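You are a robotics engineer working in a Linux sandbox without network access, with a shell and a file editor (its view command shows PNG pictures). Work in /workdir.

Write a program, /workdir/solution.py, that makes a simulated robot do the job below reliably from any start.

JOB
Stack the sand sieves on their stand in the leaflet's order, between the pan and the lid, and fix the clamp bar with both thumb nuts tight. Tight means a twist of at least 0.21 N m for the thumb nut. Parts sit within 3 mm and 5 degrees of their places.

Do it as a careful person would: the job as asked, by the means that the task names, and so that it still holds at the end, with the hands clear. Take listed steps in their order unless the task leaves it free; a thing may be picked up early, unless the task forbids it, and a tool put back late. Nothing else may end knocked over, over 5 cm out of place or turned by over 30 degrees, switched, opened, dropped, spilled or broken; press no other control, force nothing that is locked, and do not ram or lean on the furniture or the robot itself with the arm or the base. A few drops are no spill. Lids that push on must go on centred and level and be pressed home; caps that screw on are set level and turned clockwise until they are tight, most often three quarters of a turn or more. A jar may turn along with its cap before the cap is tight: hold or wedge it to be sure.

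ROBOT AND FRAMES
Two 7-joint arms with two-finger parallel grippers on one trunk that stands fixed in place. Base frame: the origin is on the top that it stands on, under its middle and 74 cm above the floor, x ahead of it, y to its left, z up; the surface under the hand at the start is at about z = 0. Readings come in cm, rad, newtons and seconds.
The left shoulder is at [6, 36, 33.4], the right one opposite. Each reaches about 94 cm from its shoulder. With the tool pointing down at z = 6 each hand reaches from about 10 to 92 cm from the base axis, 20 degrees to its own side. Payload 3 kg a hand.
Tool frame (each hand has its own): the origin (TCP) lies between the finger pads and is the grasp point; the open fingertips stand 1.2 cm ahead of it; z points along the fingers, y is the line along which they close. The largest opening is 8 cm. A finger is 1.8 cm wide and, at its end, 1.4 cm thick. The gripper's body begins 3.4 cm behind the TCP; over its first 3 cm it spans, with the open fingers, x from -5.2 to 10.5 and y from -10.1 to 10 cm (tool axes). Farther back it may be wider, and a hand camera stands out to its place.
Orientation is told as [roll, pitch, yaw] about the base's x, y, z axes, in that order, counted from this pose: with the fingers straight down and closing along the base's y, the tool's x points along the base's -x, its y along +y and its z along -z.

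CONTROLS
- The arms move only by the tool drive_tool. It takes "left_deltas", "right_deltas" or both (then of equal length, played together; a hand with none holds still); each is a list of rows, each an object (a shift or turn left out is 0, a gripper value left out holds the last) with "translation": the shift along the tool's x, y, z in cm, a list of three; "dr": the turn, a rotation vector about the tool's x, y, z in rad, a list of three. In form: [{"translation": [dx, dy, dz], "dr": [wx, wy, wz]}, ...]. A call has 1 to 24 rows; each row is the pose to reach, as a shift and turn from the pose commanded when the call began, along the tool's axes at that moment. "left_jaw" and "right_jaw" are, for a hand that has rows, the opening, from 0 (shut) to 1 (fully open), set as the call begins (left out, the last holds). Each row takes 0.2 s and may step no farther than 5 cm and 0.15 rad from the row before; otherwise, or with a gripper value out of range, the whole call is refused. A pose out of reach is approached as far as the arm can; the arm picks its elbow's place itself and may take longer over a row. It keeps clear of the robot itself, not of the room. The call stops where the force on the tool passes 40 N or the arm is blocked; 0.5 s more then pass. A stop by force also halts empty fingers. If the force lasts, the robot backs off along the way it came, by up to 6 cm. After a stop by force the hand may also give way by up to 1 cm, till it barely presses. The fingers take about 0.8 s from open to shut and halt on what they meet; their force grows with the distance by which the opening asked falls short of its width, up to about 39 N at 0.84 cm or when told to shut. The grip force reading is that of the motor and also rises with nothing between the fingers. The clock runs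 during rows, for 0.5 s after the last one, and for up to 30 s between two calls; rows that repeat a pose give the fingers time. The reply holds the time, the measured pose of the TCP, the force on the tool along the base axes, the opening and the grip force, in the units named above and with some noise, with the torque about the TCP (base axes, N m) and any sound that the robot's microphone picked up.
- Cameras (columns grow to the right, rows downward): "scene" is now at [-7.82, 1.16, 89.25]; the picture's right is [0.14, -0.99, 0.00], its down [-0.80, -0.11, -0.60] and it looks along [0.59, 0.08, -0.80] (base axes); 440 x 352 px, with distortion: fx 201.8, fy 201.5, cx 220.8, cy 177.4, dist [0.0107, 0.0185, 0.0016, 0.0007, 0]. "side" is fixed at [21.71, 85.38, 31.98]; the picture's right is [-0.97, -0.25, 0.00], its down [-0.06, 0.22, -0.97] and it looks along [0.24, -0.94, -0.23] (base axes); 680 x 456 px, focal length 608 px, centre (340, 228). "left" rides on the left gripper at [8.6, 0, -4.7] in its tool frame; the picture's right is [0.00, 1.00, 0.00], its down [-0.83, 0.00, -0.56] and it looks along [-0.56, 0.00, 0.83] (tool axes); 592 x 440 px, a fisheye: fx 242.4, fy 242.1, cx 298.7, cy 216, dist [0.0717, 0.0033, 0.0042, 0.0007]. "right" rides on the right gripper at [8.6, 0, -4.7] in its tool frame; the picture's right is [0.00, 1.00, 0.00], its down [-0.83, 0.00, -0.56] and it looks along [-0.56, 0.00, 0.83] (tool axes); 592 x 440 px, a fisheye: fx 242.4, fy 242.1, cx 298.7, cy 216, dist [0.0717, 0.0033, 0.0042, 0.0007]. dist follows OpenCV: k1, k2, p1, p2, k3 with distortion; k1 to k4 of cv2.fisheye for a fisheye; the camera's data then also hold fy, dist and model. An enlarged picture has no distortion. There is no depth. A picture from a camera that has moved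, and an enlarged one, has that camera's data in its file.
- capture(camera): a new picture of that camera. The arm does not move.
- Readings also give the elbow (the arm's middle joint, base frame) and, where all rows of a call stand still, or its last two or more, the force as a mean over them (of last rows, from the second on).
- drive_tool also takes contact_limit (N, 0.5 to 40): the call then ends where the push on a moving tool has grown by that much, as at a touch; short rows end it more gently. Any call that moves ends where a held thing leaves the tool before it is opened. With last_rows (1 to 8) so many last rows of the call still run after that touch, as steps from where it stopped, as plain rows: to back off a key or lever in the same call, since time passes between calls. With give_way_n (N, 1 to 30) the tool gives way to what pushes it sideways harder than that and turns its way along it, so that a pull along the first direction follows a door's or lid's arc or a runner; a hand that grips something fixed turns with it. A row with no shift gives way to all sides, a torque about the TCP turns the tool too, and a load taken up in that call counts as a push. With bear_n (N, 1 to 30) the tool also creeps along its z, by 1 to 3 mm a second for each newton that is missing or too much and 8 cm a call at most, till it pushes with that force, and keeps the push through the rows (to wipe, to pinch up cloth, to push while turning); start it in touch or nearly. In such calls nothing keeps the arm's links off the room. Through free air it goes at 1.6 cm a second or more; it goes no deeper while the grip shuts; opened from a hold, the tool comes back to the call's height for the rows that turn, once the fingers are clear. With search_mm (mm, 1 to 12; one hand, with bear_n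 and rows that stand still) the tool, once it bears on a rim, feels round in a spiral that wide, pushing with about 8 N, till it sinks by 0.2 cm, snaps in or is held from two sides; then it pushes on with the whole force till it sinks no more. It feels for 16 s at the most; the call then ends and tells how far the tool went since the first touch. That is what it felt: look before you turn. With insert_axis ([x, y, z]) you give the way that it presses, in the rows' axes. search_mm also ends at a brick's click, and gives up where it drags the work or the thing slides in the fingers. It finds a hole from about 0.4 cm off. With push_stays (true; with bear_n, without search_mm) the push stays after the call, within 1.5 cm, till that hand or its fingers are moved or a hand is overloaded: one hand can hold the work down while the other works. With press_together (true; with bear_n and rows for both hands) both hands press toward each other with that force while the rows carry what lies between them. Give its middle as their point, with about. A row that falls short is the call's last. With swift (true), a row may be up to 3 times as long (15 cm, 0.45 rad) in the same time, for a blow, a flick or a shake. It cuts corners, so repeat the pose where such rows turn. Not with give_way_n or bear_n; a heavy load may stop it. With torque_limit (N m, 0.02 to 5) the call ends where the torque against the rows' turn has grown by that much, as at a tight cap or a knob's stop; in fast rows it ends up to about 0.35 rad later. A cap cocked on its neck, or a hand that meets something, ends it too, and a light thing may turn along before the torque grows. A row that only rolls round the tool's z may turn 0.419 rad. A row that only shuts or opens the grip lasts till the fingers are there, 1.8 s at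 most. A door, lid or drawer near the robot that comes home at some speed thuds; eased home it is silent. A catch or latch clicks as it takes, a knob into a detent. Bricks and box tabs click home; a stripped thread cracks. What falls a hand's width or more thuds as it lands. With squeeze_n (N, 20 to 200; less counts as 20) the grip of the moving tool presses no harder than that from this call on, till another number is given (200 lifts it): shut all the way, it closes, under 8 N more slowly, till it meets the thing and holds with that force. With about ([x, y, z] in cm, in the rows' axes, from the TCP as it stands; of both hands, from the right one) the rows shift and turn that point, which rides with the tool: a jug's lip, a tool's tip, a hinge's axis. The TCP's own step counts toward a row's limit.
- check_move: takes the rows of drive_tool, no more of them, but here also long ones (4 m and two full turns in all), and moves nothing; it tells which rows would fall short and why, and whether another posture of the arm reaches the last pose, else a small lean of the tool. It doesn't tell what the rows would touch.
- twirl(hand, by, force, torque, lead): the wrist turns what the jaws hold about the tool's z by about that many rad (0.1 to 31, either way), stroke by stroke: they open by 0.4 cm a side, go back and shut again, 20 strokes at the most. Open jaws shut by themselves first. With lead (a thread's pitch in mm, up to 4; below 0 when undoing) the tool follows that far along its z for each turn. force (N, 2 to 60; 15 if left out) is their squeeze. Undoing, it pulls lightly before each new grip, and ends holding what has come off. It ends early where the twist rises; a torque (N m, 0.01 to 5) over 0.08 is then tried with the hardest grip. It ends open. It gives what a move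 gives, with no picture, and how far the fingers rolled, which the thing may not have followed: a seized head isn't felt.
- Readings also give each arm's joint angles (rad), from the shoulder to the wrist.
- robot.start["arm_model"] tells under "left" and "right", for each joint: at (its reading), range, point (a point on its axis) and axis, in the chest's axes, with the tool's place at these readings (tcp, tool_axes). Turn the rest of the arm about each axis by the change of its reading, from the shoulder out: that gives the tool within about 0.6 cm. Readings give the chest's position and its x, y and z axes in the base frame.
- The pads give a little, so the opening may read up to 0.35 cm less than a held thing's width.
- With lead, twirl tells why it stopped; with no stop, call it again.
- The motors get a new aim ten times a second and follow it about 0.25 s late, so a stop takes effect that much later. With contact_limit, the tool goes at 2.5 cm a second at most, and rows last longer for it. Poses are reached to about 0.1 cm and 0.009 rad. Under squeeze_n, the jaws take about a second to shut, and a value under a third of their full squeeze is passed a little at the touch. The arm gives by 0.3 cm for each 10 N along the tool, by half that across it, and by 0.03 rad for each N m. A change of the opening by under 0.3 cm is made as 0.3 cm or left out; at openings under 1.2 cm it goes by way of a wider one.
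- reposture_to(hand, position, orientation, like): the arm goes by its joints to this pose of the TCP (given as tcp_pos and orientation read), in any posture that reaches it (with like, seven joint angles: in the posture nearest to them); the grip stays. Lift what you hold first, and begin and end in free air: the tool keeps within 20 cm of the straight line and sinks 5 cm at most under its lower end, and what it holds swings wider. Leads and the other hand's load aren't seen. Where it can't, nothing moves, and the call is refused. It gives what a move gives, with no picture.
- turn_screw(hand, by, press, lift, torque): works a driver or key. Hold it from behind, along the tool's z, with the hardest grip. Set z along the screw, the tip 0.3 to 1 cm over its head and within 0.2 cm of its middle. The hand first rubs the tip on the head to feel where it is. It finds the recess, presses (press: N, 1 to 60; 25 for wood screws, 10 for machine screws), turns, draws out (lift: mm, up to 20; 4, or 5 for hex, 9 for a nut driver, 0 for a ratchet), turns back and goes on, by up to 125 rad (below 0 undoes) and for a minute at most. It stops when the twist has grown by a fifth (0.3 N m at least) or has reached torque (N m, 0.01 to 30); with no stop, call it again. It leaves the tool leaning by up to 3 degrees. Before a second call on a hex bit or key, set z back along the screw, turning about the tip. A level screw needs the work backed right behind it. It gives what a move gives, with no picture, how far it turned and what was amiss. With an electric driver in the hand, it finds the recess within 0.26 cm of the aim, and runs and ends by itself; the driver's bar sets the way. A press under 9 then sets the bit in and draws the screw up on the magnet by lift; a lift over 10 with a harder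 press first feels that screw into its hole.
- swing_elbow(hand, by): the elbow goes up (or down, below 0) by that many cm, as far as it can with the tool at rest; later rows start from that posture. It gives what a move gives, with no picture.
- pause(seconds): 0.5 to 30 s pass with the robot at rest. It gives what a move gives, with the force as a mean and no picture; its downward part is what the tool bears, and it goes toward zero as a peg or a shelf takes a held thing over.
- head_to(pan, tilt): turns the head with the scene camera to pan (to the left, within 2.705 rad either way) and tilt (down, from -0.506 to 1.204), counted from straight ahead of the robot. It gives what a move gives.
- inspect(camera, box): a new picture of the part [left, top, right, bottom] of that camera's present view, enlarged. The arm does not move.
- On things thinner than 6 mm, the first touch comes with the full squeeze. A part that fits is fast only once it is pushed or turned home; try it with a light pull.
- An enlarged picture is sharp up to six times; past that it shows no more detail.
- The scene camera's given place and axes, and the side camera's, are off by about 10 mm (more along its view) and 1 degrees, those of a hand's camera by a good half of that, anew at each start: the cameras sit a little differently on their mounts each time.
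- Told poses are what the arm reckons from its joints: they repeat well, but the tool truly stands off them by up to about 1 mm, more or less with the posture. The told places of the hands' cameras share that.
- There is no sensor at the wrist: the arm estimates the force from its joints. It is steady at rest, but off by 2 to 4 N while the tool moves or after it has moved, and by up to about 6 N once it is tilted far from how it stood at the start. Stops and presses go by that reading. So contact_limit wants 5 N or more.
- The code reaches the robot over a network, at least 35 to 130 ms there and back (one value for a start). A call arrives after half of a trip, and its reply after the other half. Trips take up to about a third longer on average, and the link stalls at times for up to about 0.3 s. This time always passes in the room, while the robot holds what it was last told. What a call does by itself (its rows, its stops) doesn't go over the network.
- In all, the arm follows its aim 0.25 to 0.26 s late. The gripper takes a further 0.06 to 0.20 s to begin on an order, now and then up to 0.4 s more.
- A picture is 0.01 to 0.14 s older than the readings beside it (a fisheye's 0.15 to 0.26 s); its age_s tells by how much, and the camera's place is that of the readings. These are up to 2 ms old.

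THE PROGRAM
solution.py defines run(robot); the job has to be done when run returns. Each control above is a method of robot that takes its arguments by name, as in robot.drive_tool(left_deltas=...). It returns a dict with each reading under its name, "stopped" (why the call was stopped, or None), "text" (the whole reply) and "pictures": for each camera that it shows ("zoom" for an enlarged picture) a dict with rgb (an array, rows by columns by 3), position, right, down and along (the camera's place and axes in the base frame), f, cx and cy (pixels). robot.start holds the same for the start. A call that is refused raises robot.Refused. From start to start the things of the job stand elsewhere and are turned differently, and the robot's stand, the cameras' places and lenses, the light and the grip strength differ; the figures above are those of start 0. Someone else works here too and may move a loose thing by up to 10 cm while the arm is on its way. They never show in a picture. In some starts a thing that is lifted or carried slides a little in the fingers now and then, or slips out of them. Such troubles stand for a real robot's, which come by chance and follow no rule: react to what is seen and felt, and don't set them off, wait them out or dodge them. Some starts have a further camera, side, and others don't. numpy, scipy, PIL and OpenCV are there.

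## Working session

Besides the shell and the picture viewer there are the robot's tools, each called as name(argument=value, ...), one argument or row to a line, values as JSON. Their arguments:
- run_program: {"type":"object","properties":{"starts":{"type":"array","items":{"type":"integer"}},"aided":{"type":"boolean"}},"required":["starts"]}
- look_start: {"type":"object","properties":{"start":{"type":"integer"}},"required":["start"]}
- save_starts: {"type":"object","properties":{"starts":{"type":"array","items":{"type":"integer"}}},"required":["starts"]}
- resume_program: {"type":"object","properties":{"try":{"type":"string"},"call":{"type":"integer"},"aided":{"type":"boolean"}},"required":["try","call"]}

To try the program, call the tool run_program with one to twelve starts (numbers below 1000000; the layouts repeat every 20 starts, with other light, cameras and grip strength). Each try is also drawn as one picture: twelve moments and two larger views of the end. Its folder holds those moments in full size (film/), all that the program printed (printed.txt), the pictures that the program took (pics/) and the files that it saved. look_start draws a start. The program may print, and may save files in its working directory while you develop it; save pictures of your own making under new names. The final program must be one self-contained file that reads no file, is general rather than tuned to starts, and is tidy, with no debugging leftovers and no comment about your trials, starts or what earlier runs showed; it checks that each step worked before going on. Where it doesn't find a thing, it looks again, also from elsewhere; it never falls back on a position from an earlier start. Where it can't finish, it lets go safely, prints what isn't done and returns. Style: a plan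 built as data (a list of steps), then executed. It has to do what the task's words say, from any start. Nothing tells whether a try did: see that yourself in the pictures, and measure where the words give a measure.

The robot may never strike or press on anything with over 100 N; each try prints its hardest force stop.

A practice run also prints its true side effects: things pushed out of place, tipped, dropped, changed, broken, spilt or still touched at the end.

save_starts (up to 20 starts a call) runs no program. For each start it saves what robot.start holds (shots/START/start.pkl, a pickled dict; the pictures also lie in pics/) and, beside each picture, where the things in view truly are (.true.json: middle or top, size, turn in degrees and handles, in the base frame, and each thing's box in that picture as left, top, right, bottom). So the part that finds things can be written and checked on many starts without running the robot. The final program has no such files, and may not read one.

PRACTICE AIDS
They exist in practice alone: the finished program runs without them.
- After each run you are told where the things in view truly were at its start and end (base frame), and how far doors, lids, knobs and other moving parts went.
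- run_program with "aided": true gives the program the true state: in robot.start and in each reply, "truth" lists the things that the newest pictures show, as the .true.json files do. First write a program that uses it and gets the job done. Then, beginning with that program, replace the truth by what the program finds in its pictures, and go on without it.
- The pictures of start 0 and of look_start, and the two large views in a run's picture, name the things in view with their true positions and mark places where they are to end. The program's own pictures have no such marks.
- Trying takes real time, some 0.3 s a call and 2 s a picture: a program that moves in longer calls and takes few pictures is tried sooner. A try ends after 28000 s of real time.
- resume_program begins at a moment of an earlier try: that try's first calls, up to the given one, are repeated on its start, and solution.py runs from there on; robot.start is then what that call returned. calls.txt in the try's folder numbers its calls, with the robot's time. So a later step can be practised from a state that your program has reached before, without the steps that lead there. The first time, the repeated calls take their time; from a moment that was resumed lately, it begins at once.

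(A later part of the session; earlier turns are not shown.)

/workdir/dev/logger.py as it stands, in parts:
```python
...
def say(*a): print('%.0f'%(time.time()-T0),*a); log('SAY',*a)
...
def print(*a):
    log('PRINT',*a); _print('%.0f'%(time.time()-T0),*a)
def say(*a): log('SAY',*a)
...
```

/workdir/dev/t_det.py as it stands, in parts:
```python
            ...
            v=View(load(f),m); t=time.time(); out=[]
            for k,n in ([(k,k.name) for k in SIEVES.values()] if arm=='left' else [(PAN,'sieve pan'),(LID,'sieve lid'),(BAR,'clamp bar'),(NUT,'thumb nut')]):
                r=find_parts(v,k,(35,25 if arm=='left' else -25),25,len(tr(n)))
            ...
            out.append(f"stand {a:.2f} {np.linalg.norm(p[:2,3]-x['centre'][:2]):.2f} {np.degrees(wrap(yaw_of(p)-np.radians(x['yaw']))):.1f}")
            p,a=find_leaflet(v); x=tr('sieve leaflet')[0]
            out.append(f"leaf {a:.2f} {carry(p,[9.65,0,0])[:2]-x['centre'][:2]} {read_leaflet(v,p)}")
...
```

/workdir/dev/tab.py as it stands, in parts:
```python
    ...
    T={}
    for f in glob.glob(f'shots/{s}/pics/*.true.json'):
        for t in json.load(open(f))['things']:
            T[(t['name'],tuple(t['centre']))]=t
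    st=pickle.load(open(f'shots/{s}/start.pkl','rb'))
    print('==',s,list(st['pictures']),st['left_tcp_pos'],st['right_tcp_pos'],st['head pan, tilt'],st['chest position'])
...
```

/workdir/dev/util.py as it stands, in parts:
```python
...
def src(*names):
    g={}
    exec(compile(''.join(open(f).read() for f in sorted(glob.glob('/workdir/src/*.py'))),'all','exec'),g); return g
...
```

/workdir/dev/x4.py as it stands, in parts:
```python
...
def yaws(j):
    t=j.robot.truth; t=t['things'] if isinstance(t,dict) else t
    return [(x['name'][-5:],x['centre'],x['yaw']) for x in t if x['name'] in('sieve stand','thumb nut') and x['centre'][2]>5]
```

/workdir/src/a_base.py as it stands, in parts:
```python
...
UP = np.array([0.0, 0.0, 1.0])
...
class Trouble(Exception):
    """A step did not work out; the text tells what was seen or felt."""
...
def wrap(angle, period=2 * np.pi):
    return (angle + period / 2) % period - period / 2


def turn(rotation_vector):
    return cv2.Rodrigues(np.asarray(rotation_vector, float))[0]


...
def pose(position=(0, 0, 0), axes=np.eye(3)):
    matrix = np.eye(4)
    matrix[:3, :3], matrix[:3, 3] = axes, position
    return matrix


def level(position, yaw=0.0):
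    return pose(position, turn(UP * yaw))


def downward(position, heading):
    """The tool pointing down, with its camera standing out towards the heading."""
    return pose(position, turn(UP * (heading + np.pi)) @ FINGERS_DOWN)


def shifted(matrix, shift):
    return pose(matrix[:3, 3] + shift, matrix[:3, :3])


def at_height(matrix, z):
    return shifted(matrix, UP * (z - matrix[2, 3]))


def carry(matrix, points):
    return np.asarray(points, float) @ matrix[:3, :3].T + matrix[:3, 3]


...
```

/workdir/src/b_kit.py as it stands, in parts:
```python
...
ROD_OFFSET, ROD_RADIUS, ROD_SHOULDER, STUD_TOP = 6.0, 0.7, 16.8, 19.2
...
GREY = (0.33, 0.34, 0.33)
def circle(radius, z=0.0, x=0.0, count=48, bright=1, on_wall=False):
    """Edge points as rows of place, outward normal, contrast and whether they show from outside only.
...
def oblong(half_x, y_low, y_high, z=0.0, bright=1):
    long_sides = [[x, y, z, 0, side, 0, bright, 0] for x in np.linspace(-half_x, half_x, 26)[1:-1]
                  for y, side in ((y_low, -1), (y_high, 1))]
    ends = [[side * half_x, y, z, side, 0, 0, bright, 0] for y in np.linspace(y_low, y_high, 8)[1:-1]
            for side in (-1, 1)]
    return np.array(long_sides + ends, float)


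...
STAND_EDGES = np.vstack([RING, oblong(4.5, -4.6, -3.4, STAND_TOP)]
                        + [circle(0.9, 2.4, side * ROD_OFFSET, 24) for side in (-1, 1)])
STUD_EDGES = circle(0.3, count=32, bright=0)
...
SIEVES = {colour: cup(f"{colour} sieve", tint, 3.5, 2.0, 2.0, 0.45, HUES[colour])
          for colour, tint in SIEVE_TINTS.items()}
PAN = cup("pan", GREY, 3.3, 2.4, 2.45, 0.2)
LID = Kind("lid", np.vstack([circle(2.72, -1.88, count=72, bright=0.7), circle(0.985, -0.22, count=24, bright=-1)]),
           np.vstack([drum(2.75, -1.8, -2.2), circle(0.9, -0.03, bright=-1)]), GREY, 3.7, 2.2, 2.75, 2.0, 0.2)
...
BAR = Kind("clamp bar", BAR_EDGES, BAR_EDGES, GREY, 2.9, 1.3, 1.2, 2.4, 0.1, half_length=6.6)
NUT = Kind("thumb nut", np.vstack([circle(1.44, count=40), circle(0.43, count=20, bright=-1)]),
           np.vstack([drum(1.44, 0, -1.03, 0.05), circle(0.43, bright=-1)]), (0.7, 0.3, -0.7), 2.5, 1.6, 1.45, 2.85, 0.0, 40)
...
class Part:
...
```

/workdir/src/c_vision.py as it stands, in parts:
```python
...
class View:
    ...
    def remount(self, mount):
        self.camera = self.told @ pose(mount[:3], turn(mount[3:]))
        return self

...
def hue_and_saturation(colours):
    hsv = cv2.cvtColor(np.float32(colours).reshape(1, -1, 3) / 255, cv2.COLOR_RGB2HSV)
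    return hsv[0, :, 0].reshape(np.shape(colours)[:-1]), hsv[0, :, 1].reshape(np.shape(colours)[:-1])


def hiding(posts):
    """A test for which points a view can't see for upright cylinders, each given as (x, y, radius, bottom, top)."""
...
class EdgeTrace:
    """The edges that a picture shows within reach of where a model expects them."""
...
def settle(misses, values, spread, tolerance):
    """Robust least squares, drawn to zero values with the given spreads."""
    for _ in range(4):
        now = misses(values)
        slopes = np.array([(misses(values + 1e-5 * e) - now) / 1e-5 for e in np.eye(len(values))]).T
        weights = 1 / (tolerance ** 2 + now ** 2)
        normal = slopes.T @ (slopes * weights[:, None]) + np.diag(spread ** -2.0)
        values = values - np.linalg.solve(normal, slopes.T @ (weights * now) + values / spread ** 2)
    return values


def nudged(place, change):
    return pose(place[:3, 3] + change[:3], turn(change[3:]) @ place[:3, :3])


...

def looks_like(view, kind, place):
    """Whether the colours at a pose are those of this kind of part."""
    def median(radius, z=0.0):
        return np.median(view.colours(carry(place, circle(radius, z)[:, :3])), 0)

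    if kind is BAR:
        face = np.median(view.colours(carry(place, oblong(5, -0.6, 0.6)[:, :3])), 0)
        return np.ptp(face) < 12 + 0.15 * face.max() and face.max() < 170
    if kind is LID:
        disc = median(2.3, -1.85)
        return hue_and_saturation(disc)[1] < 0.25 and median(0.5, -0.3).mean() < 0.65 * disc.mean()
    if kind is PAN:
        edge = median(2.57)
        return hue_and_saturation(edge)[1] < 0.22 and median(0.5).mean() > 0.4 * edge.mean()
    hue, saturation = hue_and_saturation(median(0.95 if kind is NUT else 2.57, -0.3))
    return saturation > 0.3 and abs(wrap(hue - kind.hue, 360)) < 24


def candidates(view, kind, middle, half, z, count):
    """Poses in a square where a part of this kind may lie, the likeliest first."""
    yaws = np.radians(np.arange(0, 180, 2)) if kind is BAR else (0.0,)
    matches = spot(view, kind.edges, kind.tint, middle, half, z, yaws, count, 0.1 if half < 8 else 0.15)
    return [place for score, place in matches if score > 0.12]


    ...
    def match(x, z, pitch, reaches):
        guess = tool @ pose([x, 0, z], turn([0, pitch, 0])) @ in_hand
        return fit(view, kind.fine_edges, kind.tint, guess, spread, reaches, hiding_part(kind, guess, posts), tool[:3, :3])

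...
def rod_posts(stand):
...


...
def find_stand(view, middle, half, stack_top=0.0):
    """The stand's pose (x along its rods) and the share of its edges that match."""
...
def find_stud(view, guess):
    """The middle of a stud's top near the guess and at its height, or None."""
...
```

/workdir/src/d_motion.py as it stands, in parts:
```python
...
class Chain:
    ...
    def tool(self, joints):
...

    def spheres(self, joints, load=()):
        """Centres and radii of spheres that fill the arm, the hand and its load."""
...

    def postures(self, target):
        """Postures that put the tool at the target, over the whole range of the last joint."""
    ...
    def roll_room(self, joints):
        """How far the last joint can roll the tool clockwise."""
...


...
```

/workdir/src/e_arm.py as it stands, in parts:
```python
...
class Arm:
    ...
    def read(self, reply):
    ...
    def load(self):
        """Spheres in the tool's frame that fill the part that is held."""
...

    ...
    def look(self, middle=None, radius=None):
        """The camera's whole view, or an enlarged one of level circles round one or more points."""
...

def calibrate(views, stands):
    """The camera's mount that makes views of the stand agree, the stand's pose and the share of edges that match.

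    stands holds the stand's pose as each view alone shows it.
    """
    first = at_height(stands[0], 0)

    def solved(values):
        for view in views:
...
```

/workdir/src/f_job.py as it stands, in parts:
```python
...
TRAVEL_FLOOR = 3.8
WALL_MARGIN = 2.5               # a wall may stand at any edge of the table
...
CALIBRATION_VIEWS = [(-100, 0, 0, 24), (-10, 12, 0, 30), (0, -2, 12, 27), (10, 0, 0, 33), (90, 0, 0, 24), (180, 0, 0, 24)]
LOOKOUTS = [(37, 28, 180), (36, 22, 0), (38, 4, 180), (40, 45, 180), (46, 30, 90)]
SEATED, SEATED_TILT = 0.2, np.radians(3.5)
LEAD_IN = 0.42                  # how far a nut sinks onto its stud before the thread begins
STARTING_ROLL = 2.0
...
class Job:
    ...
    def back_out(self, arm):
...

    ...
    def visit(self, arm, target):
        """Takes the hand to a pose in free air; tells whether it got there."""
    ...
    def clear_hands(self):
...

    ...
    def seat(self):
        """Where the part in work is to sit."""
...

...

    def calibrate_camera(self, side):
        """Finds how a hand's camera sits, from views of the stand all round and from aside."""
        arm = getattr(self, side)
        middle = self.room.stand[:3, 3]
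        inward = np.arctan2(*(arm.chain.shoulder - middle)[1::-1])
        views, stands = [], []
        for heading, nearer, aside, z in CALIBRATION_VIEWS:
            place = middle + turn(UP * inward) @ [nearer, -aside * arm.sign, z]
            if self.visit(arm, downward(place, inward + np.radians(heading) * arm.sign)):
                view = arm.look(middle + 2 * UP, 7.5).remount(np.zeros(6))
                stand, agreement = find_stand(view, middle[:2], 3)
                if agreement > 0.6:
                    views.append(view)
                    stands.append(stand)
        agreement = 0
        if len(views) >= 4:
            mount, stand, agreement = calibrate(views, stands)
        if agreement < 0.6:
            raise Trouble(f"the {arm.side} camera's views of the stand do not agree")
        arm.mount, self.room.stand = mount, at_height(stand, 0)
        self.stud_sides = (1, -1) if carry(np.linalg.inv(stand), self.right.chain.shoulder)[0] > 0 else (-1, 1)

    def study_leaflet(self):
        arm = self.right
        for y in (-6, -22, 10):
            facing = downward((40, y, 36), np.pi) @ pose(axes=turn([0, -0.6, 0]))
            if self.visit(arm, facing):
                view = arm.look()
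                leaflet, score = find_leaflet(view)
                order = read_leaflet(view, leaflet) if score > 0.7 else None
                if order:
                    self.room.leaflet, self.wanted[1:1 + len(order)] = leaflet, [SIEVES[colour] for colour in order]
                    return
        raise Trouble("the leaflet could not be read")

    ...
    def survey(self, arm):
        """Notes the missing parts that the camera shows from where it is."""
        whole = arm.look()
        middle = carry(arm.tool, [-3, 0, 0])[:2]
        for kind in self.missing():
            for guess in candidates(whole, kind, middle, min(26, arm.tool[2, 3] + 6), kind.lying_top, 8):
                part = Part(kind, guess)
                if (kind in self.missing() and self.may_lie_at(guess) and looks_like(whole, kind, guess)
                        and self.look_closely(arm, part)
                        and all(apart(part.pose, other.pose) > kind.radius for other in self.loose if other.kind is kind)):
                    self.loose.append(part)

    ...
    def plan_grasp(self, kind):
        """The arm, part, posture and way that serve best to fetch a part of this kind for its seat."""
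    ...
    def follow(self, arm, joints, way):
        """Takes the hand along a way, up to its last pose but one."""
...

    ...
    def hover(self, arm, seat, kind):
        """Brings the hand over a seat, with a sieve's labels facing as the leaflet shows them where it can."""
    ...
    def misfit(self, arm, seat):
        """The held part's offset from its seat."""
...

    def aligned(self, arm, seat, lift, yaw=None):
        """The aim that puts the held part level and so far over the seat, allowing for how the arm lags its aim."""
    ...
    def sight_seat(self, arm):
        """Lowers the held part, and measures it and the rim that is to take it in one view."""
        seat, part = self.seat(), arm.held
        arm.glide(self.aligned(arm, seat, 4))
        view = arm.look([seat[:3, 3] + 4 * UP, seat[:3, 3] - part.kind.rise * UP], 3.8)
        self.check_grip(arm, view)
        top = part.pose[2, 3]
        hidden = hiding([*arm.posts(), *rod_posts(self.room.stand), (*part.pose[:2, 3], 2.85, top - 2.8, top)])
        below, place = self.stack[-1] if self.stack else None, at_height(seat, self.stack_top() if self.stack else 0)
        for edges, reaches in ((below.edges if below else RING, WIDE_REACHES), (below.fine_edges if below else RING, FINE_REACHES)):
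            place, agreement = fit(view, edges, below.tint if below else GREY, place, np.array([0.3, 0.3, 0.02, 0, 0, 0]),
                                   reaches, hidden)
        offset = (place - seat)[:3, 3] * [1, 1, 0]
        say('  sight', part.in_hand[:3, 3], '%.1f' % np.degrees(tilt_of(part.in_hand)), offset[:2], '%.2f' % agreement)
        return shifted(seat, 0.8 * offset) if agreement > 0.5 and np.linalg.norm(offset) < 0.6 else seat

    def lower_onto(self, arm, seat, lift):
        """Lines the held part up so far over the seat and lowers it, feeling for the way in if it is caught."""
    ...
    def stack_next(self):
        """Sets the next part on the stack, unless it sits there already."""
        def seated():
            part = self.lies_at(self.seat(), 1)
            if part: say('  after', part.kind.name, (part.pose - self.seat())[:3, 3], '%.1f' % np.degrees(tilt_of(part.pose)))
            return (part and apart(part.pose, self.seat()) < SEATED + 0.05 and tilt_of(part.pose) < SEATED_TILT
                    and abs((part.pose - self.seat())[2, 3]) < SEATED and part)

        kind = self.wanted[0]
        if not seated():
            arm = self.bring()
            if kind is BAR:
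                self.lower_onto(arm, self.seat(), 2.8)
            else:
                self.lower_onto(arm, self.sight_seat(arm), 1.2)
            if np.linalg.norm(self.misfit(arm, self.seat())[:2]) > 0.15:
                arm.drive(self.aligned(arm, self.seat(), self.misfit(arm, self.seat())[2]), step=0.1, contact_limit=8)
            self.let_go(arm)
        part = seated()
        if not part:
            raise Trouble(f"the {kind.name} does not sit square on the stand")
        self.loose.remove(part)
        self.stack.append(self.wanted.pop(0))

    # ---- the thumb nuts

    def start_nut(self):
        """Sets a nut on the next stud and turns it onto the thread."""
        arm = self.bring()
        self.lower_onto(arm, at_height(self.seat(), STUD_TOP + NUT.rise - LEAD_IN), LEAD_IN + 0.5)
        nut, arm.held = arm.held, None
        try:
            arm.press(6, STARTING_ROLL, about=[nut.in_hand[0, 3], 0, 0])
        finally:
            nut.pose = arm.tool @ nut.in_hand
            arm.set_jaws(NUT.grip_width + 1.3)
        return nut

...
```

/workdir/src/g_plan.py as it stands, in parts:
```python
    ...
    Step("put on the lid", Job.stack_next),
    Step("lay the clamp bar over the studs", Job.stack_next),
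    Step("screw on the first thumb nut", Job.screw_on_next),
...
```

View /workdir/dev/m.png

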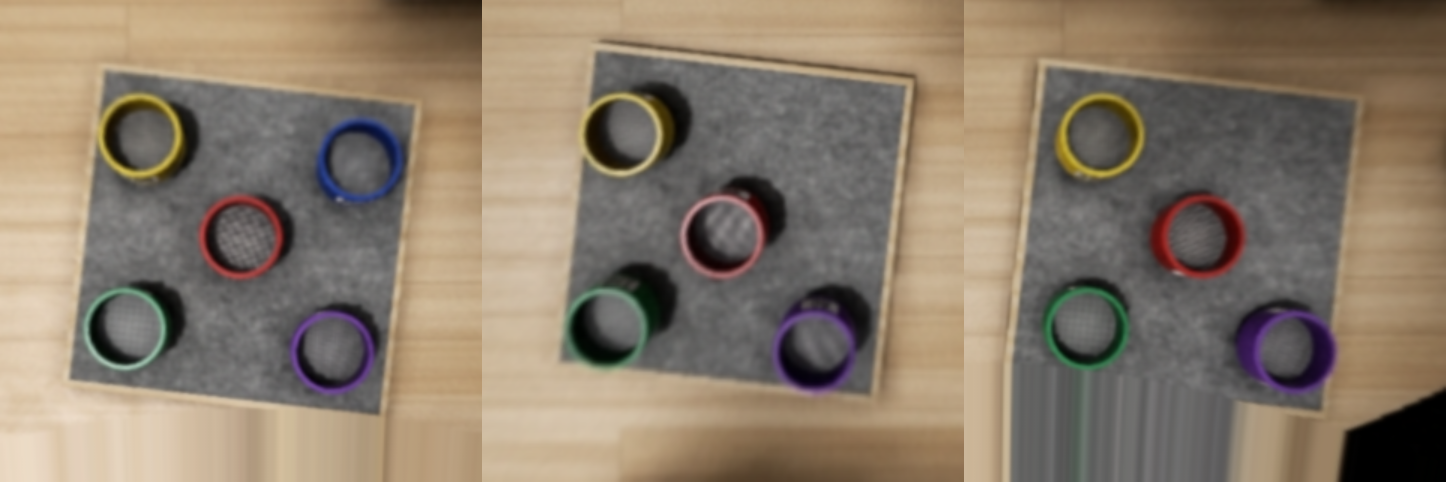

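```bash
cd /workdir && python3 - <<'EOF'
p='src/c_vision.py'; s=open(p).read()
a=s.index('def looks_like('); b=s.index('def candidates(')
s=s[:a]+'''def looks_like(view, kind, place, vivid=0.3):
    """Whether the colours at a pose are those of this kind of part. Glare may pale a level face, so walls count too."""
    def colours(*rings):
        return view.colours(carry(place, np.vstack([circle(*ring)[:, :3] for ring in rings])))

    def median(*ring):
        return np.median(colours(ring), 0)

    if kind is BAR:
        face = np.median(view.colours(carry(place, oblong(5, -0.6, 0.6)[:, :3])), 0)
        return np.ptp(face) < 12 + 0.15 * face.max() and face.max() < 170
    if kind is LID:
        disc = median(2.3, -1.85)
        return hue_and_saturation(disc)[1] < 0.25 and median(0.5, -0.3).mean() < 0.65 * disc.mean()
    if kind is PAN:
        return (hue_and_saturation(median(2.57))[1] < 0.25 and median(0.5).mean() > 0.4 * median(2.57).mean()
                and not any(looks_like(view, sieve, place) for sieve in SIEVES.values()))
    rings = [(0.95, -0.3)] if kind is NUT else [(2.57, -0.3), (2.42, -0.9), (2.75, -0.9)]
    hue, saturation = hue_and_saturation(colours(*rings))
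    return np.mean((saturation > vivid) & (np.abs(wrap(hue - kind.hue, 360)) < 18)) > 0.3


'''+s[b:]
open(p,'w').write(s)

p='src/e_arm.py'; s=open(p).read()
a=s.index('def calibrate(')
s=s[:a]+'''def calibrate(sightings):
    """The camera's mount that makes views of the stand agree, the stand's pose and the share of edges that match.

    For each pose of the hand, sightings holds a list of (view, edges, the stand's pose as that view alone shows it).
    """
    first = at_height(sightings[0][0][2], 0)
    numbers, views, models, alone = zip(*[(number, *seen) for number, group in enumerate(sightings) for seen in group])

    def stand_at(values):
        return nudged(first, [*values[6:9], 0, 0, values[9]])

    def places(values):
        """The stand as each view should show it, given that the hand stands a little off its told poses."""
        for view in views:
            view.remount(values[:6])
        return [shifted(stand_at(values), values[10:].reshape(-1, 3)[number]) for number in numbers]

    def traces_at(poses):
        return [EdgeTrace(view, edges, place, GREY, 0.08, hiding(rod_posts(place)) if edges is STAND_EDGES else None)
                for view, edges, place in zip(views, models, poses)]

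    def misses(values):
        return np.concatenate([trace.misses(place) / trace.scale for trace, place in zip(traces, places(values))])

    spread = np.array([0.8] * 3 + [0.02] * 3 + [3, 3, 0.03, 0.1] + [0.03] * 3 * len(sightings))
    values, traces = np.zeros(len(spread)), traces_at(alone)
    for tolerance in (0.6, 0.1, 0.03):
        values = settle(misses, values, spread, tolerance)
    traces = traces_at(places(values))
    values = settle(misses, values, spread, 0.03)
    shares = [trace.agreement(place) for trace, place, edges in zip(traces, places(values), models) if edges is STAND_EDGES]
    say('  cal', values[:3], np.degrees(values[3:6]), stand_at(values)[:3, 3], values[10:], numbers,
        np.array([np.sqrt(np.mean((t.misses(p) / t.scale) ** 2)) for t, p in zip(traces, places(values))]))
    return values[:6], stand_at(values), min(shares)


'''
open(p,'w').write(s)

p='src/f_job.py'; s=open(p).read()
a=s.index('    def calibrate_camera('); b=s.index('    def study_leaflet(')
s=s[:a]+'''    def sight_stand(self, arm):
        """Views of the stand's foot and studs by the camera as told, in the form that calibrate takes."""
        view = arm.look(carry(self.room.stand, 2 * UP), 7.5).remount(np.zeros(6))
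        stand, agreement = find_stand(view, self.room.stand[:2, 3], 3)
        seen = [(view, STAND_EDGES, stand)]
        for side in (-1, 1) if agreement > 0.6 else ():
            guess = carry(stand, [side * ROD_OFFSET, 0, STUD_TOP])
            view = arm.look(guess, 1.5).remount(np.zeros(6))
            stud = find_stud(view, guess)
            if stud is not None:
                seen.append((view, STUD_EDGES + [side * ROD_OFFSET, 0, STUD_TOP, 0, 0, 0, 0, 0], shifted(stand, stud - guess)))
        return seen if agreement > 0.6 else None

    def calibrate_camera(self, side):
        """Finds how a hand's camera sits, from views of the stand all round and from aside."""
        arm = getattr(self, side)
        middle = self.room.stand[:3, 3]
        inward = np.arctan2(*(arm.chain.shoulder - middle)[1::-1])
        places = [downward(middle + turn(UP * inward) @ [nearer, -aside * arm.sign, z], inward + np.radians(heading) * arm.sign)
                  for heading, nearer, aside, z in CALIBRATION_VIEWS]
        sightings = [seen for seen in (self.sight_stand(arm) for place in places if self.visit(arm, place)) if seen]
        mount, stand, agreement = calibrate(sightings) if len(sightings) >= 4 else (None, None, 0)
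        if agreement < 0.6:
            raise Trouble(f"the {arm.side} camera's views of the stand do not agree")
        arm.mount, self.room.stand = mount, at_height(stand, 0)
        self.stud_sides = (1, -1) if carry(np.linalg.inv(stand), self.right.chain.shoulder)[0] > 0 else (-1, 1)

'''+s[b:]
s=s.replace("looks_like(whole, kind, guess)","looks_like(whole, kind, guess, 0.15)")
s=s.replace('''        return shifted(seat, 0.8 * offset) if agreement > 0.5 and np.linalg.norm(offset) < 0.6 else seat
''','''        distance = np.linalg.norm(offset)
        return shifted(seat, offset * (1 - PLAY / distance)) if agreement > 0.5 and PLAY < distance < 0.6 else seat
''')
s=s.replace('''        for _ in range(4):
            arm.glide(self.aligned(arm, seat, lift))
            if np.linalg.norm(self.misfit(arm, seat)[:2]) < 0.04:
                break
''','''        for more in (0.9, 0.5, 0.2, 0):
            arm.glide(self.aligned(arm, seat, lift + more))
        say('  homed', self.misfit(arm, seat))
''')
s=s.replace("self.lower_onto(arm, self.seat(), 2.8)","self.lower_onto(arm, self.seat(), 2.7)").replace("self.sight_seat(arm), 1.2)","self.sight_seat(arm), 0.85)").replace("LEAD_IN + 0.5)","LEAD_IN + 0.3)")
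s=s.replace("LEAD_IN = 0.42","PLAY = 0.05                     # of a part in the rim below it\nLEAD_IN = 0.42")
open(p,'w').write(s)
EOF
cat > dev/t_plan.py <<'EOF'
import sys; sys.path.insert(0,'dev')
from util import *
G=src(); globals().update(G)
def truth(s):
    T={}
    for f in glob.glob(f'shots/{s}/pics/*.true.json'):
        for t in json.load(open(f))['things']: T[(t['name'],tuple(t['centre']))]=t
    return list(T.values())
class Fake:
    class Refused(Exception): pass
def make(s):
    r=Fake(); r.start=pickle.load(open(f'shots/{s}/start.pkl','rb')); j=Job(r); T=truth(s); N={t['name']:t for t in T}
    j.worst=99
    def patch(a):
        def swing(q,target=None):
            path=np.linspace(a.joints,q,15); c,rr=a.chain.spheres(path); j.worst=min(j.worst,(c[...,1]-rr).min()-j.room.right+WALL_MARGIN)
            a.joints=q; a.tool=a.aim=a.chain.tool(q); a.parked=False
        def glide(t,l=0):
            P=a.chain.postures(t); a.joints=P[np.linalg.norm(P-a.joints,axis=1).argmin()]; a.tool=a.aim=t
        a.swing=swing; a.glide=glide
    for a in j.arms: patch(a)
    j.truth=T
    j.true_stand=level(N['sieve stand']['centre'][:2]+[0],np.radians(N['sieve stand']['yaw']))
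    j.true_leaflet=level(N['sieve leaflet']['centre'][:2]+[0],np.radians(N['sieve leaflet']['yaw']+90))@pose([-9.65,0,0])
    return j
KINDS={'sieve pan':PAN,'sieve lid':LID,'clamp bar':BAR,'thumb nut':NUT,**{k.name:k for k in SIEVES.values()}}
if __name__=='__main__':
  for s in map(int,sys.argv[1:]):
    t0=time.time(); j=make(s); j.clear_hands(); out=[]
    out.append('leaf'+''.join(str(int(j.visit(j.right,downward((40,y,36),np.pi)@pose(axes=turn([0,-0.6,0]))))) for y in(-6,-22,10)))
    j.room.leaflet=j.true_leaflet; out.append('st%d'%j.visit(j.right,downward((38,-4,33),np.pi)))
    j.room.stand,j.room.floor=j.true_stand,TRAVEL_FLOOR; middle=j.true_stand[:3,3]
    j.stud_sides=(1,-1) if carry(np.linalg.inv(j.true_stand),j.right.chain.shoulder)[0]>0 else (-1,1)
    for arm in j.arms:
        inward=np.arctan2(*(arm.chain.shoulder-middle)[1::-1])
        out.append('cal'+''.join(str(int(j.visit(arm,downward(middle+turn(UP*inward)@[n,-a*arm.sign,z],inward+np.radians(h)*arm.sign)))) for h,n,a,z in CALIBRATION_VIEWS))
        out.append('look'+''.join(str(int(j.visit(arm,downward((x,y*arm.sign,28),np.radians(h)*arm.sign)))) for x,y,h in LOOKOUTS))
    for t in j.truth:
        K=KINDS.get(t['name'])
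        if K: j.loose.append(Part(K,level(t['centre'][:2]+[K.lying_top],np.radians(t['yaw'])),K in SIEVES.values()))
    while j.wanted:
        K=j.wanted[0]
        try:
            arm,part,q,way=j.plan_grasp(K); j.follow(arm,q,way); j.back_out(arm); j.loose.remove(part)
            arm.held=part; part.in_hand=np.linalg.inv(way[-1])@part.pose; j.hover(arm,j.seat(),K); arm.held=None
            out.append(K.name[:3]+arm.side[0].upper()+('%.1f'%arm.chain.roll_room(arm.joints) if K is NUT else ''))
        except Trouble as e: out.append('!!'+str(e)); arm.held=None
        j.wanted.pop(0)
        if K is not NUT: j.stack.append(K)
    print(s,'walls %.0f %.0f %.0f'%(j.room.right,j.room.left,j.room.front),*out,'wallgap %.1f'%j.worst,'%.0fs'%(time.time()-t0),flush=True)
EOF
(OMP_NUM_THREADS=1 python3 dev/t_plan.py 7 3 1 13 8 9 14 19 0 2 > dev/p1.txt 2>&1 &  OMP_NUM_THREADS=1 python3 dev/t_plan.py 4 5 6 10 11 12 15 16 17 18 > dev/p2.txt 2>&1; wait); cat dev/p1.txt dev/p2.txt
```

```text
7 walls -53 70 70 leaf111 st1 cal111111 look11111 cal101111 look11101 panR bluL greL yelL purL redL lidR claR thuR4.4 thuR3.8 wallgap 5.6 30s
3 walls -56 66 65 leaf111 st1 cal111111 look11111 cal111111 look11101 panR bluL greL yelL purL redL lidR claR thuR2.7 thuR3.1 wallgap 3.9 36s
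1 walls -70 50 66 leaf111 st1 cal101111 look11101 cal111111 look11111 panR bluL greL yelL purR redR lidR claR thuL4.3 thuR2.5 wallgap 8.9 35s
13 walls -65 56 66 leaf111 st1 cal101111 look11111 cal111111 look11111 panR bluL greL yelL purL redL lidR claR thuL2.8 thuR2.4 wallgap 4.8 34s
8 walls -56 66 62 leaf111 st1 cal111111 look11111 cal111111 look11111 panR bluL greL yelL purL redL lidR claR thuL3.4 thuR2.8 wallgap 3.3 31s
9 walls -72 51 68 leaf111 st1 cal111111 look11101 cal111111 look11111 panR bluL greL yelL purL redL lidR claR thuR2.5 thuR2.4 wallgap 9.3 27s
14 walls -56 66 72 leaf111 st1 cal111111 look11111 cal111111 look11111 panR bluL greL yelL purL redL lidR claR thuR3.2 thuR3.4 wallgap 3.3 28s
19 walls -58 64 60 leaf111 st1 cal111111 look11111 cal101111 look11111 panR bluL greL yelL purL redL lidR claR thuL3.4 thuR2.7 wallgap 4.0 29s
0 walls -61 60 68 leaf111 st1 cal111111 look11111 cal111111 look11111 panR bluL greL yelL purL redL lidR claR thuR2.6 thuR2.5 wallgap 4.3 32s
2 walls -61 60 62 leaf111 st1 cal111111 look11111 cal111111 look11111 panR bluL greL yelL purL redL lidR claR thuR3.0 thuR3.4 wallgap 4.3 32s
4 walls -66 56 72 leaf111 st1 cal111111 look11111 cal111111 look11111 panR bluL greL yelL purR redL lidR claR thuR2.9 thuR2.8 wallgap 5.1 32s
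5 walls -67 57 71 leaf111 st1 cal111111 look11111 cal111111 look11111 panR bluL greL yelL purL redL lidR claR thuR3.0 thuR2.8 wallgap 5.4 31s
6 walls -62 61 64 leaf111 st1 cal111111 look11111 cal111111 look11111 panR bluL greL yelL purL redL lidR claR thuR3.4 thuR2.6 wallgap 4.7 32s
10 walls -62 60 60 leaf111 st1 cal111111 look11111 cal111111 look11111 panR bluL greL yelL purL redL lidR claR thuR3.1 thuR2.6 wallgap 3.9 37s
11 walls -63 61 70 leaf111 st1 cal111111 look11111 cal111111 look11111 panR bluL greL yelL purL redL lidR claR thuR2.5 thuR2.5 wallgap 4.6 34s
12 walls -62 59 72 leaf111 st1 cal111111 look11111 cal111111 look11111 panR bluL greL yelL purL redL lidR claR thuR3.3 thuR3.1 wallgap 4.8 27s
15 walls -62 64 72 leaf111 st1 cal111111 look11111 cal111111 look11111 panR bluL greL yelL purL redL lidR claR thuR2.6 thuR2.6 wallgap 4.8 30s
16 walls -68 54 70 leaf111 st1 cal111111 look11101 cal111111 look11111 panR bluL greL yelL purL redL lidR claR thuR3.1 thuR2.9 wallgap 6.9 30s
17 walls -66 57 72 leaf111 st1 cal111111 look11111 cal111111 look11111 panR bluL greL yelL purL redL lidR claR thuR2.6 thuR2.4 wallgap 5.0 27s
18 walls -62 61 72 leaf111 st1 cal111111 look11111 cal111111 look11111 panR bluL greL yelL purL redL lidR claR thuR3.5 thuR3.9 wallgap 4.7 30s
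```

```bash
cd /workdir && ls && ls src dev && wc -l src/*.py && cat dev/build.sh dev/logger.py dev/x1.py && cat src/a_base.py src/b_kit.py
```

```text
__pycache__
dev
pics
runs
shots
solution.py
src
start0
view
dev:
ba0.py
ba1.py
base.py
build.sh
geo1.py
kin.py
logger.py
m.png
mont.py
mount_0L.npy
mount_0R.npy
mount_17L.npy
mount_17R.npy
mount_9L.npy
mount_9R.npy
p1.txt
p2.txt
src_old
t_cal.py
t_det.py
t_geo.py
t_held.py
t_ik.py
t_lab.py
t_lid.py
t_nut.py
t_plan.py
t_reach.py
t_stud.py
t_sv.py
t_wall.py
t_wall2.py
t_wall3.py
t_wall4.py
tab.py
util.py
vis0.py
walls.png
walls2.png
walls3.png
x1.py
x2.py
x2s.py
x3.py
x4.py

src:
a_base.py
b_kit.py
c_vision.py
d_motion.py
e_arm.py
f_job.py
g_plan.py
   88 src/a_base.py
   94 src/b_kit.py
  339 src/c_vision.py
  189 src/d_motion.py
  157 src/e_arm.py
  570 src/f_job.py
   51 src/g_plan.py
 1488 total
#!/bin/bash
cd /workdir; cat src/*.py "$@" > solution.py; python3 -m py_compile solution.py && wc -l solution.py
import time, pickle, json
np.set_printoptions(precision=2,suppress=True,linewidth=220)
T0=time.time()
LOG=open('log.txt','w')
_print=print
def log(*a): _print('%.0f'%(time.time()-T0),*a,file=LOG,flush=True)
def say(*a): print('%.0f'%(time.time()-T0),*a); log('SAY',*a)
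class Logged:
    def __init__(s,r): s.r=r; s.start=r.start; s.Refused=r.Refused; s.n=0; s.last=None
    def __getattr__(s,name):
        f=getattr(s.r,name)
        def call(**k):
            s.n+=1
            short={a:(np.round(v[-1].get('translation',[0]),2).tolist(),np.round(v[-1].get('dr',[0]),3).tolist(),len(v)) if a.endswith('deltas') else np.round(v,2).tolist() if isinstance(v,(list,float)) else v for a,v in k.items()}
            try: rep=f(**k)
            except s.Refused as e:
                s.n-=1; log(s.n,name,short,'REFUSED',e); raise
            side=k.get('hand') or ('left' if 'left_deltas' in k else 'right' if 'right_deltas' in k else None)
            odd=[l for l in rep['text'].split('\n') if not l.startswith(('left_','right_','chest','head','time'))]
            if 'truth' in rep: s.truth=rep['truth']
            extra=''
            if side and side+'_tcp_pos' in rep: extra='t%.1f p%s o%s q%s F%s T%s w%s'%(rep['time'],rep[side+'_tcp_pos'],rep[side+'_orientation'],np.array(rep[side+'_joint angles']),rep[side+'_force'],rep[side+'_ft_torque'],rep[side+'_opening'])
            log(s.n,name,short,'->',extra,odd if name not in('inspect','capture') else '')
            return rep
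        return call
def truth_of(j,name):
    t=getattr(j.robot,'truth',None) or j.robot.start.get('truth') or []
    t=t['things'] if isinstance(t,dict) else t
    return [(x['centre'],x['yaw'],x.get('tilt')) for x in t if name in x['name']]
def snap(j,tag):
    d=dict(room=(j.room.floor,j.room.stand,j.room.leaflet),wanted=[k.name for k in j.wanted],sides=j.stud_sides,home=j.way_home,
           loose=[(p.kind.name,p.pose,p.label_seen) for p in j.loose],stack=[k.name for k in j.stack],
           arms=[(a.mount,a.aim,a.parked,a.way_out,a.held and (a.held.kind.name,a.held.pose,a.held.label_seen,a.held.in_hand)) for a in j.arms],
           start={k:v for k,v in j.robot.start.items() if k!='truth'},call=j.robot.n)
    d['start']['pictures']={k:dict(v,rgb=np.zeros_like(v['rgb'])) for k,v in d['start']['pictures'].items() if k in('left','right')}
    import gzip; pickle.dump(d,gzip.open(f'snap_{tag}.pkl.gz','wb')); log('SNAP',tag,'call',j.robot.n)
def restore(robot,path,call=None):
    import gzip; d=pickle.load(gzip.open(path)); now=robot.start; r=Logged(robot); r.start=d['start']; r.n=(call or d["call"])+1; j=Job(r)
    K={k.name:k for k in j.wanted}
    j.room.floor,j.room.stand,j.room.leaflet=d['room']; j.wanted=[K[n] for n in d['wanted']]; j.stud_sides=d['sides']; j.way_home=d['home']
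    j.loose=[Part(K[n],*a) for n,*a in d['loose']]; j.stack=[K[n] for n in d['stack']]
    rep=robot.pause(seconds=0.5)
    for a,(m,aim,pk,wo,h) in zip(j.arms,d['arms']):
        a.read(rep); a.mount,a.aim,a.parked,a.way_out=m,aim,pk,wo; a.held=h and Part(K[h[0]],*h[1:])
    return j
def print(*a):
    log('PRINT',*a); _print('%.0f'%(time.time()-T0),*a)
def say(*a): log('SAY',*a)
def go(j,first=0,last=99):
    for n,step in list(enumerate(PLAN))[first:last]:
        log('STEP',n,step.goal)
        if not carry_out(j,step):
            j.give_up(); print('Not done from',n,step.goal); return
        snap(j,str(n+1))
    print('done', j.robot.n)
def run(robot):
    go(Job(Logged(robot)))
"""Stacks the sand sieves in the leaflet's order and clamps them with the bar and both thumb nuts.

Lengths are in cm, angles in rad and forces in N. Poses are 4 x 4 matrices in the base frame.
A part's own frame has its origin in the middle of its top, with z up.
"""
from contextlib import suppress
from dataclasses import dataclass, replace
from itertools import product

import cv2
import numpy as np
from scipy.spatial.transform import Rotation

# ---------------------------------------------------------------- poses

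UP = np.array([0.0, 0.0, 1.0])
FINGERS_DOWN = np.diag([-1.0, 1.0, -1.0])


class Trouble(Exception):
    """A step did not work out; the text tells what was seen or felt."""


class NoRoute(Trouble):
    """An arm can't get to a posture."""


def unit(vector):
    return np.asarray(vector, float) / np.linalg.norm(vector)


def wrap(angle, period=2 * np.pi):
    return (angle + period / 2) % period - period / 2


def turn(rotation_vector):
    return cv2.Rodrigues(np.asarray(rotation_vector, float))[0]


def turn_between(first, second):
    """The rotation vector from one pose to another, in the first one's axes."""
    return Rotation.from_matrix(first[:3, :3].T @ second[:3, :3]).as_rotvec()


def pose(position=(0, 0, 0), axes=np.eye(3)):
    matrix = np.eye(4)
    matrix[:3, :3], matrix[:3, 3] = axes, position
    return matrix


def level(position, yaw=0.0):
    return pose(position, turn(UP * yaw))


def downward(position, heading):
    """The tool pointing down, with its camera standing out towards the heading."""
    return pose(position, turn(UP * (heading + np.pi)) @ FINGERS_DOWN)


def shifted(matrix, shift):
    return pose(matrix[:3, 3] + shift, matrix[:3, :3])


def at_height(matrix, z):
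    return shifted(matrix, UP * (z - matrix[2, 3]))


def carry(matrix, points):
    return np.asarray(points, float) @ matrix[:3, :3].T + matrix[:3, 3]


def yaw_of(matrix):
    return np.arctan2(matrix[1, 0], matrix[0, 0])


def tilt_of(matrix):
    return np.arccos(min(1.0, abs(matrix[2, 2])))


def apart(first, second):
    """The horizontal distance between two poses."""
    return np.linalg.norm(first[:2, 3] - second[:2, 3])


def bearing(angle):
    return np.array([np.cos(angle), np.sin(angle), 0.0])


# ---------------------------------------------------------------- the kit

ROD_OFFSET, ROD_RADIUS, ROD_SHOULDER, STUD_TOP = 6.0, 0.7, 16.8, 19.2
STAND_TOP = 2.0
THREAD_PITCH = 0.125
LEAFLET_HALF, LEAFLET_TOP, LEAFLET_LEAN = 21.0, 26.5, np.radians(30)
LEAFLET_SIEVE_CELLS = [(5, 23.0), (15, 23.0), (-15, 14.2), (-5, 14.2), (5, 14.2)]
LABEL_HALF_ANGLE = 0.47
HUES = {"red": 0, "yellow": 48, "green": 138, "blue": 224, "purple": 274}
GREY = (0.33, 0.34, 0.33)


def circle(radius, z=0.0, x=0.0, count=48, bright=1, on_wall=False):
    """Edge points as rows of place, outward normal, contrast and whether they show from outside only.

    The contrast is 1 where it is brighter within and -1 where it is darker; it lies between where that varies.
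    """
    outward = np.array([bearing(a) for a in np.arange(count) * 2 * np.pi / count])
    return np.c_[outward * radius + [x, 0, z], outward, np.tile([bright, on_wall], (count, 1))]


def oblong(half_x, y_low, y_high, z=0.0, bright=1):
    long_sides = [[x, y, z, 0, side, 0, bright, 0] for x in np.linspace(-half_x, half_x, 26)[1:-1]
                  for y, side in ((y_low, -1), (y_high, 1))]
    ends = [[side * half_x, y, z, side, 0, 0, bright, 0] for y in np.linspace(y_low, y_high, 8)[1:-1]
            for side in (-1, 1)]
    return np.array(long_sides + ends, float)


def drum(radius, top, bottom, bevel=0.06):
    """The outer edges of a bevelled cylinder, as they show from close by."""
    return np.vstack([circle(radius - bevel, top, bright=0), circle(radius, top - bevel, bright=0, on_wall=True),
                      circle(radius, bottom + bevel, bright=0, on_wall=True)])


def rim(outer, inner, z=0.0):
    return np.vstack([circle(outer, z), circle(inner, z, bright=-1)])


RING = rim(3.2, 2.8, 2.68)
STAND_EDGES = np.vstack([RING, oblong(4.5, -4.6, -3.4, STAND_TOP)]
                        + [circle(0.9, 2.4, side * ROD_OFFSET, 24) for side in (-1, 1)])
STUD_EDGES = circle(0.3, count=32, bright=0)


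@dataclass(eq=False)
class Kind:
    name: str
    edges: np.ndarray           # by which it is found
    fine_edges: np.ndarray      # by which it is measured
    tint: tuple                 # weights of red, green and blue under which the edges stand out
    lying_top: float            # the height of its top as it lies on a board
    rise: float                 # what it adds to the stack's height
    radius: float
    grip_width: float
    grip_depth: float           # of the TCP under the part's top
    hue: float = None
    half_length: float = 0.0    # of the middle line of a long part

    def spheres(self):
        return [(x, 0, 0.3, max(self.radius, 1.5)) for x in {-self.half_length, 0, self.half_length}]


def cup(name, tint, lying_top, wall, rise, grip_depth, hue=None):
    fine_edges = np.vstack([drum(2.75, 0, -wall), circle(2.42, bright=-1)])
    return Kind(name, rim(2.72, 2.42), fine_edges, tint, lying_top, rise, 2.75, 5.5, grip_depth, hue)


SIEVE_TINTS = {"blue": (-0.45, -0.05, 0.9), "green": (-0.5, 0.9, -0.1), "yellow": (0.5, 0.55, -0.75),
               "purple": (0.3, -0.65, 0.75), "red": (0.95, -0.35, -0.3)}
SIEVES = {colour: cup(f"{colour} sieve", tint, 3.5, 2.0, 2.0, 0.45, HUES[colour])
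          for colour, tint in SIEVE_TINTS.items()}
PAN = cup("pan", GREY, 3.3, 2.4, 2.45, 0.2)
LID = Kind("lid", np.vstack([circle(2.72, -1.88, count=72, bright=0.7), circle(0.985, -0.22, count=24, bright=-1)]),
           np.vstack([drum(2.75, -1.8, -2.2), circle(0.9, -0.03, bright=-1)]), GREY, 3.7, 2.2, 2.75, 2.0, 0.2)
BAR_EDGES = np.vstack([oblong(7.58, -1.18, 1.18, bright=0)]
                      + [circle(0.48, 0, side * ROD_OFFSET, 28, -1) for side in (-1, 1)])
BAR = Kind("clamp bar", BAR_EDGES, BAR_EDGES, GREY, 2.9, 1.3, 1.2, 2.4, 0.1, half_length=6.6)
NUT = Kind("thumb nut", np.vstack([circle(1.44, count=40), circle(0.43, count=20, bright=-1)]),
           np.vstack([drum(1.44, 0, -1.03, 0.05), circle(0.43, bright=-1)]), (0.7, 0.3, -0.7), 2.5, 1.6, 1.45, 2.85, 0.0, 40)


@dataclass(eq=False)
class Part:
    kind: Kind
    pose: np.ndarray
    label_seen: bool = False    # then the pose's y axis passes through a sieve's labels
    in_hand: np.ndarray = None  # its pose in the tool's frame while it is held

    def outline(self):
        """Points along its middle line; the part lies within its radius of them."""
        return carry(self.pose, [[x, 0, 0] for x in np.linspace(-1, 1, 9) * self.kind.half_length])
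```

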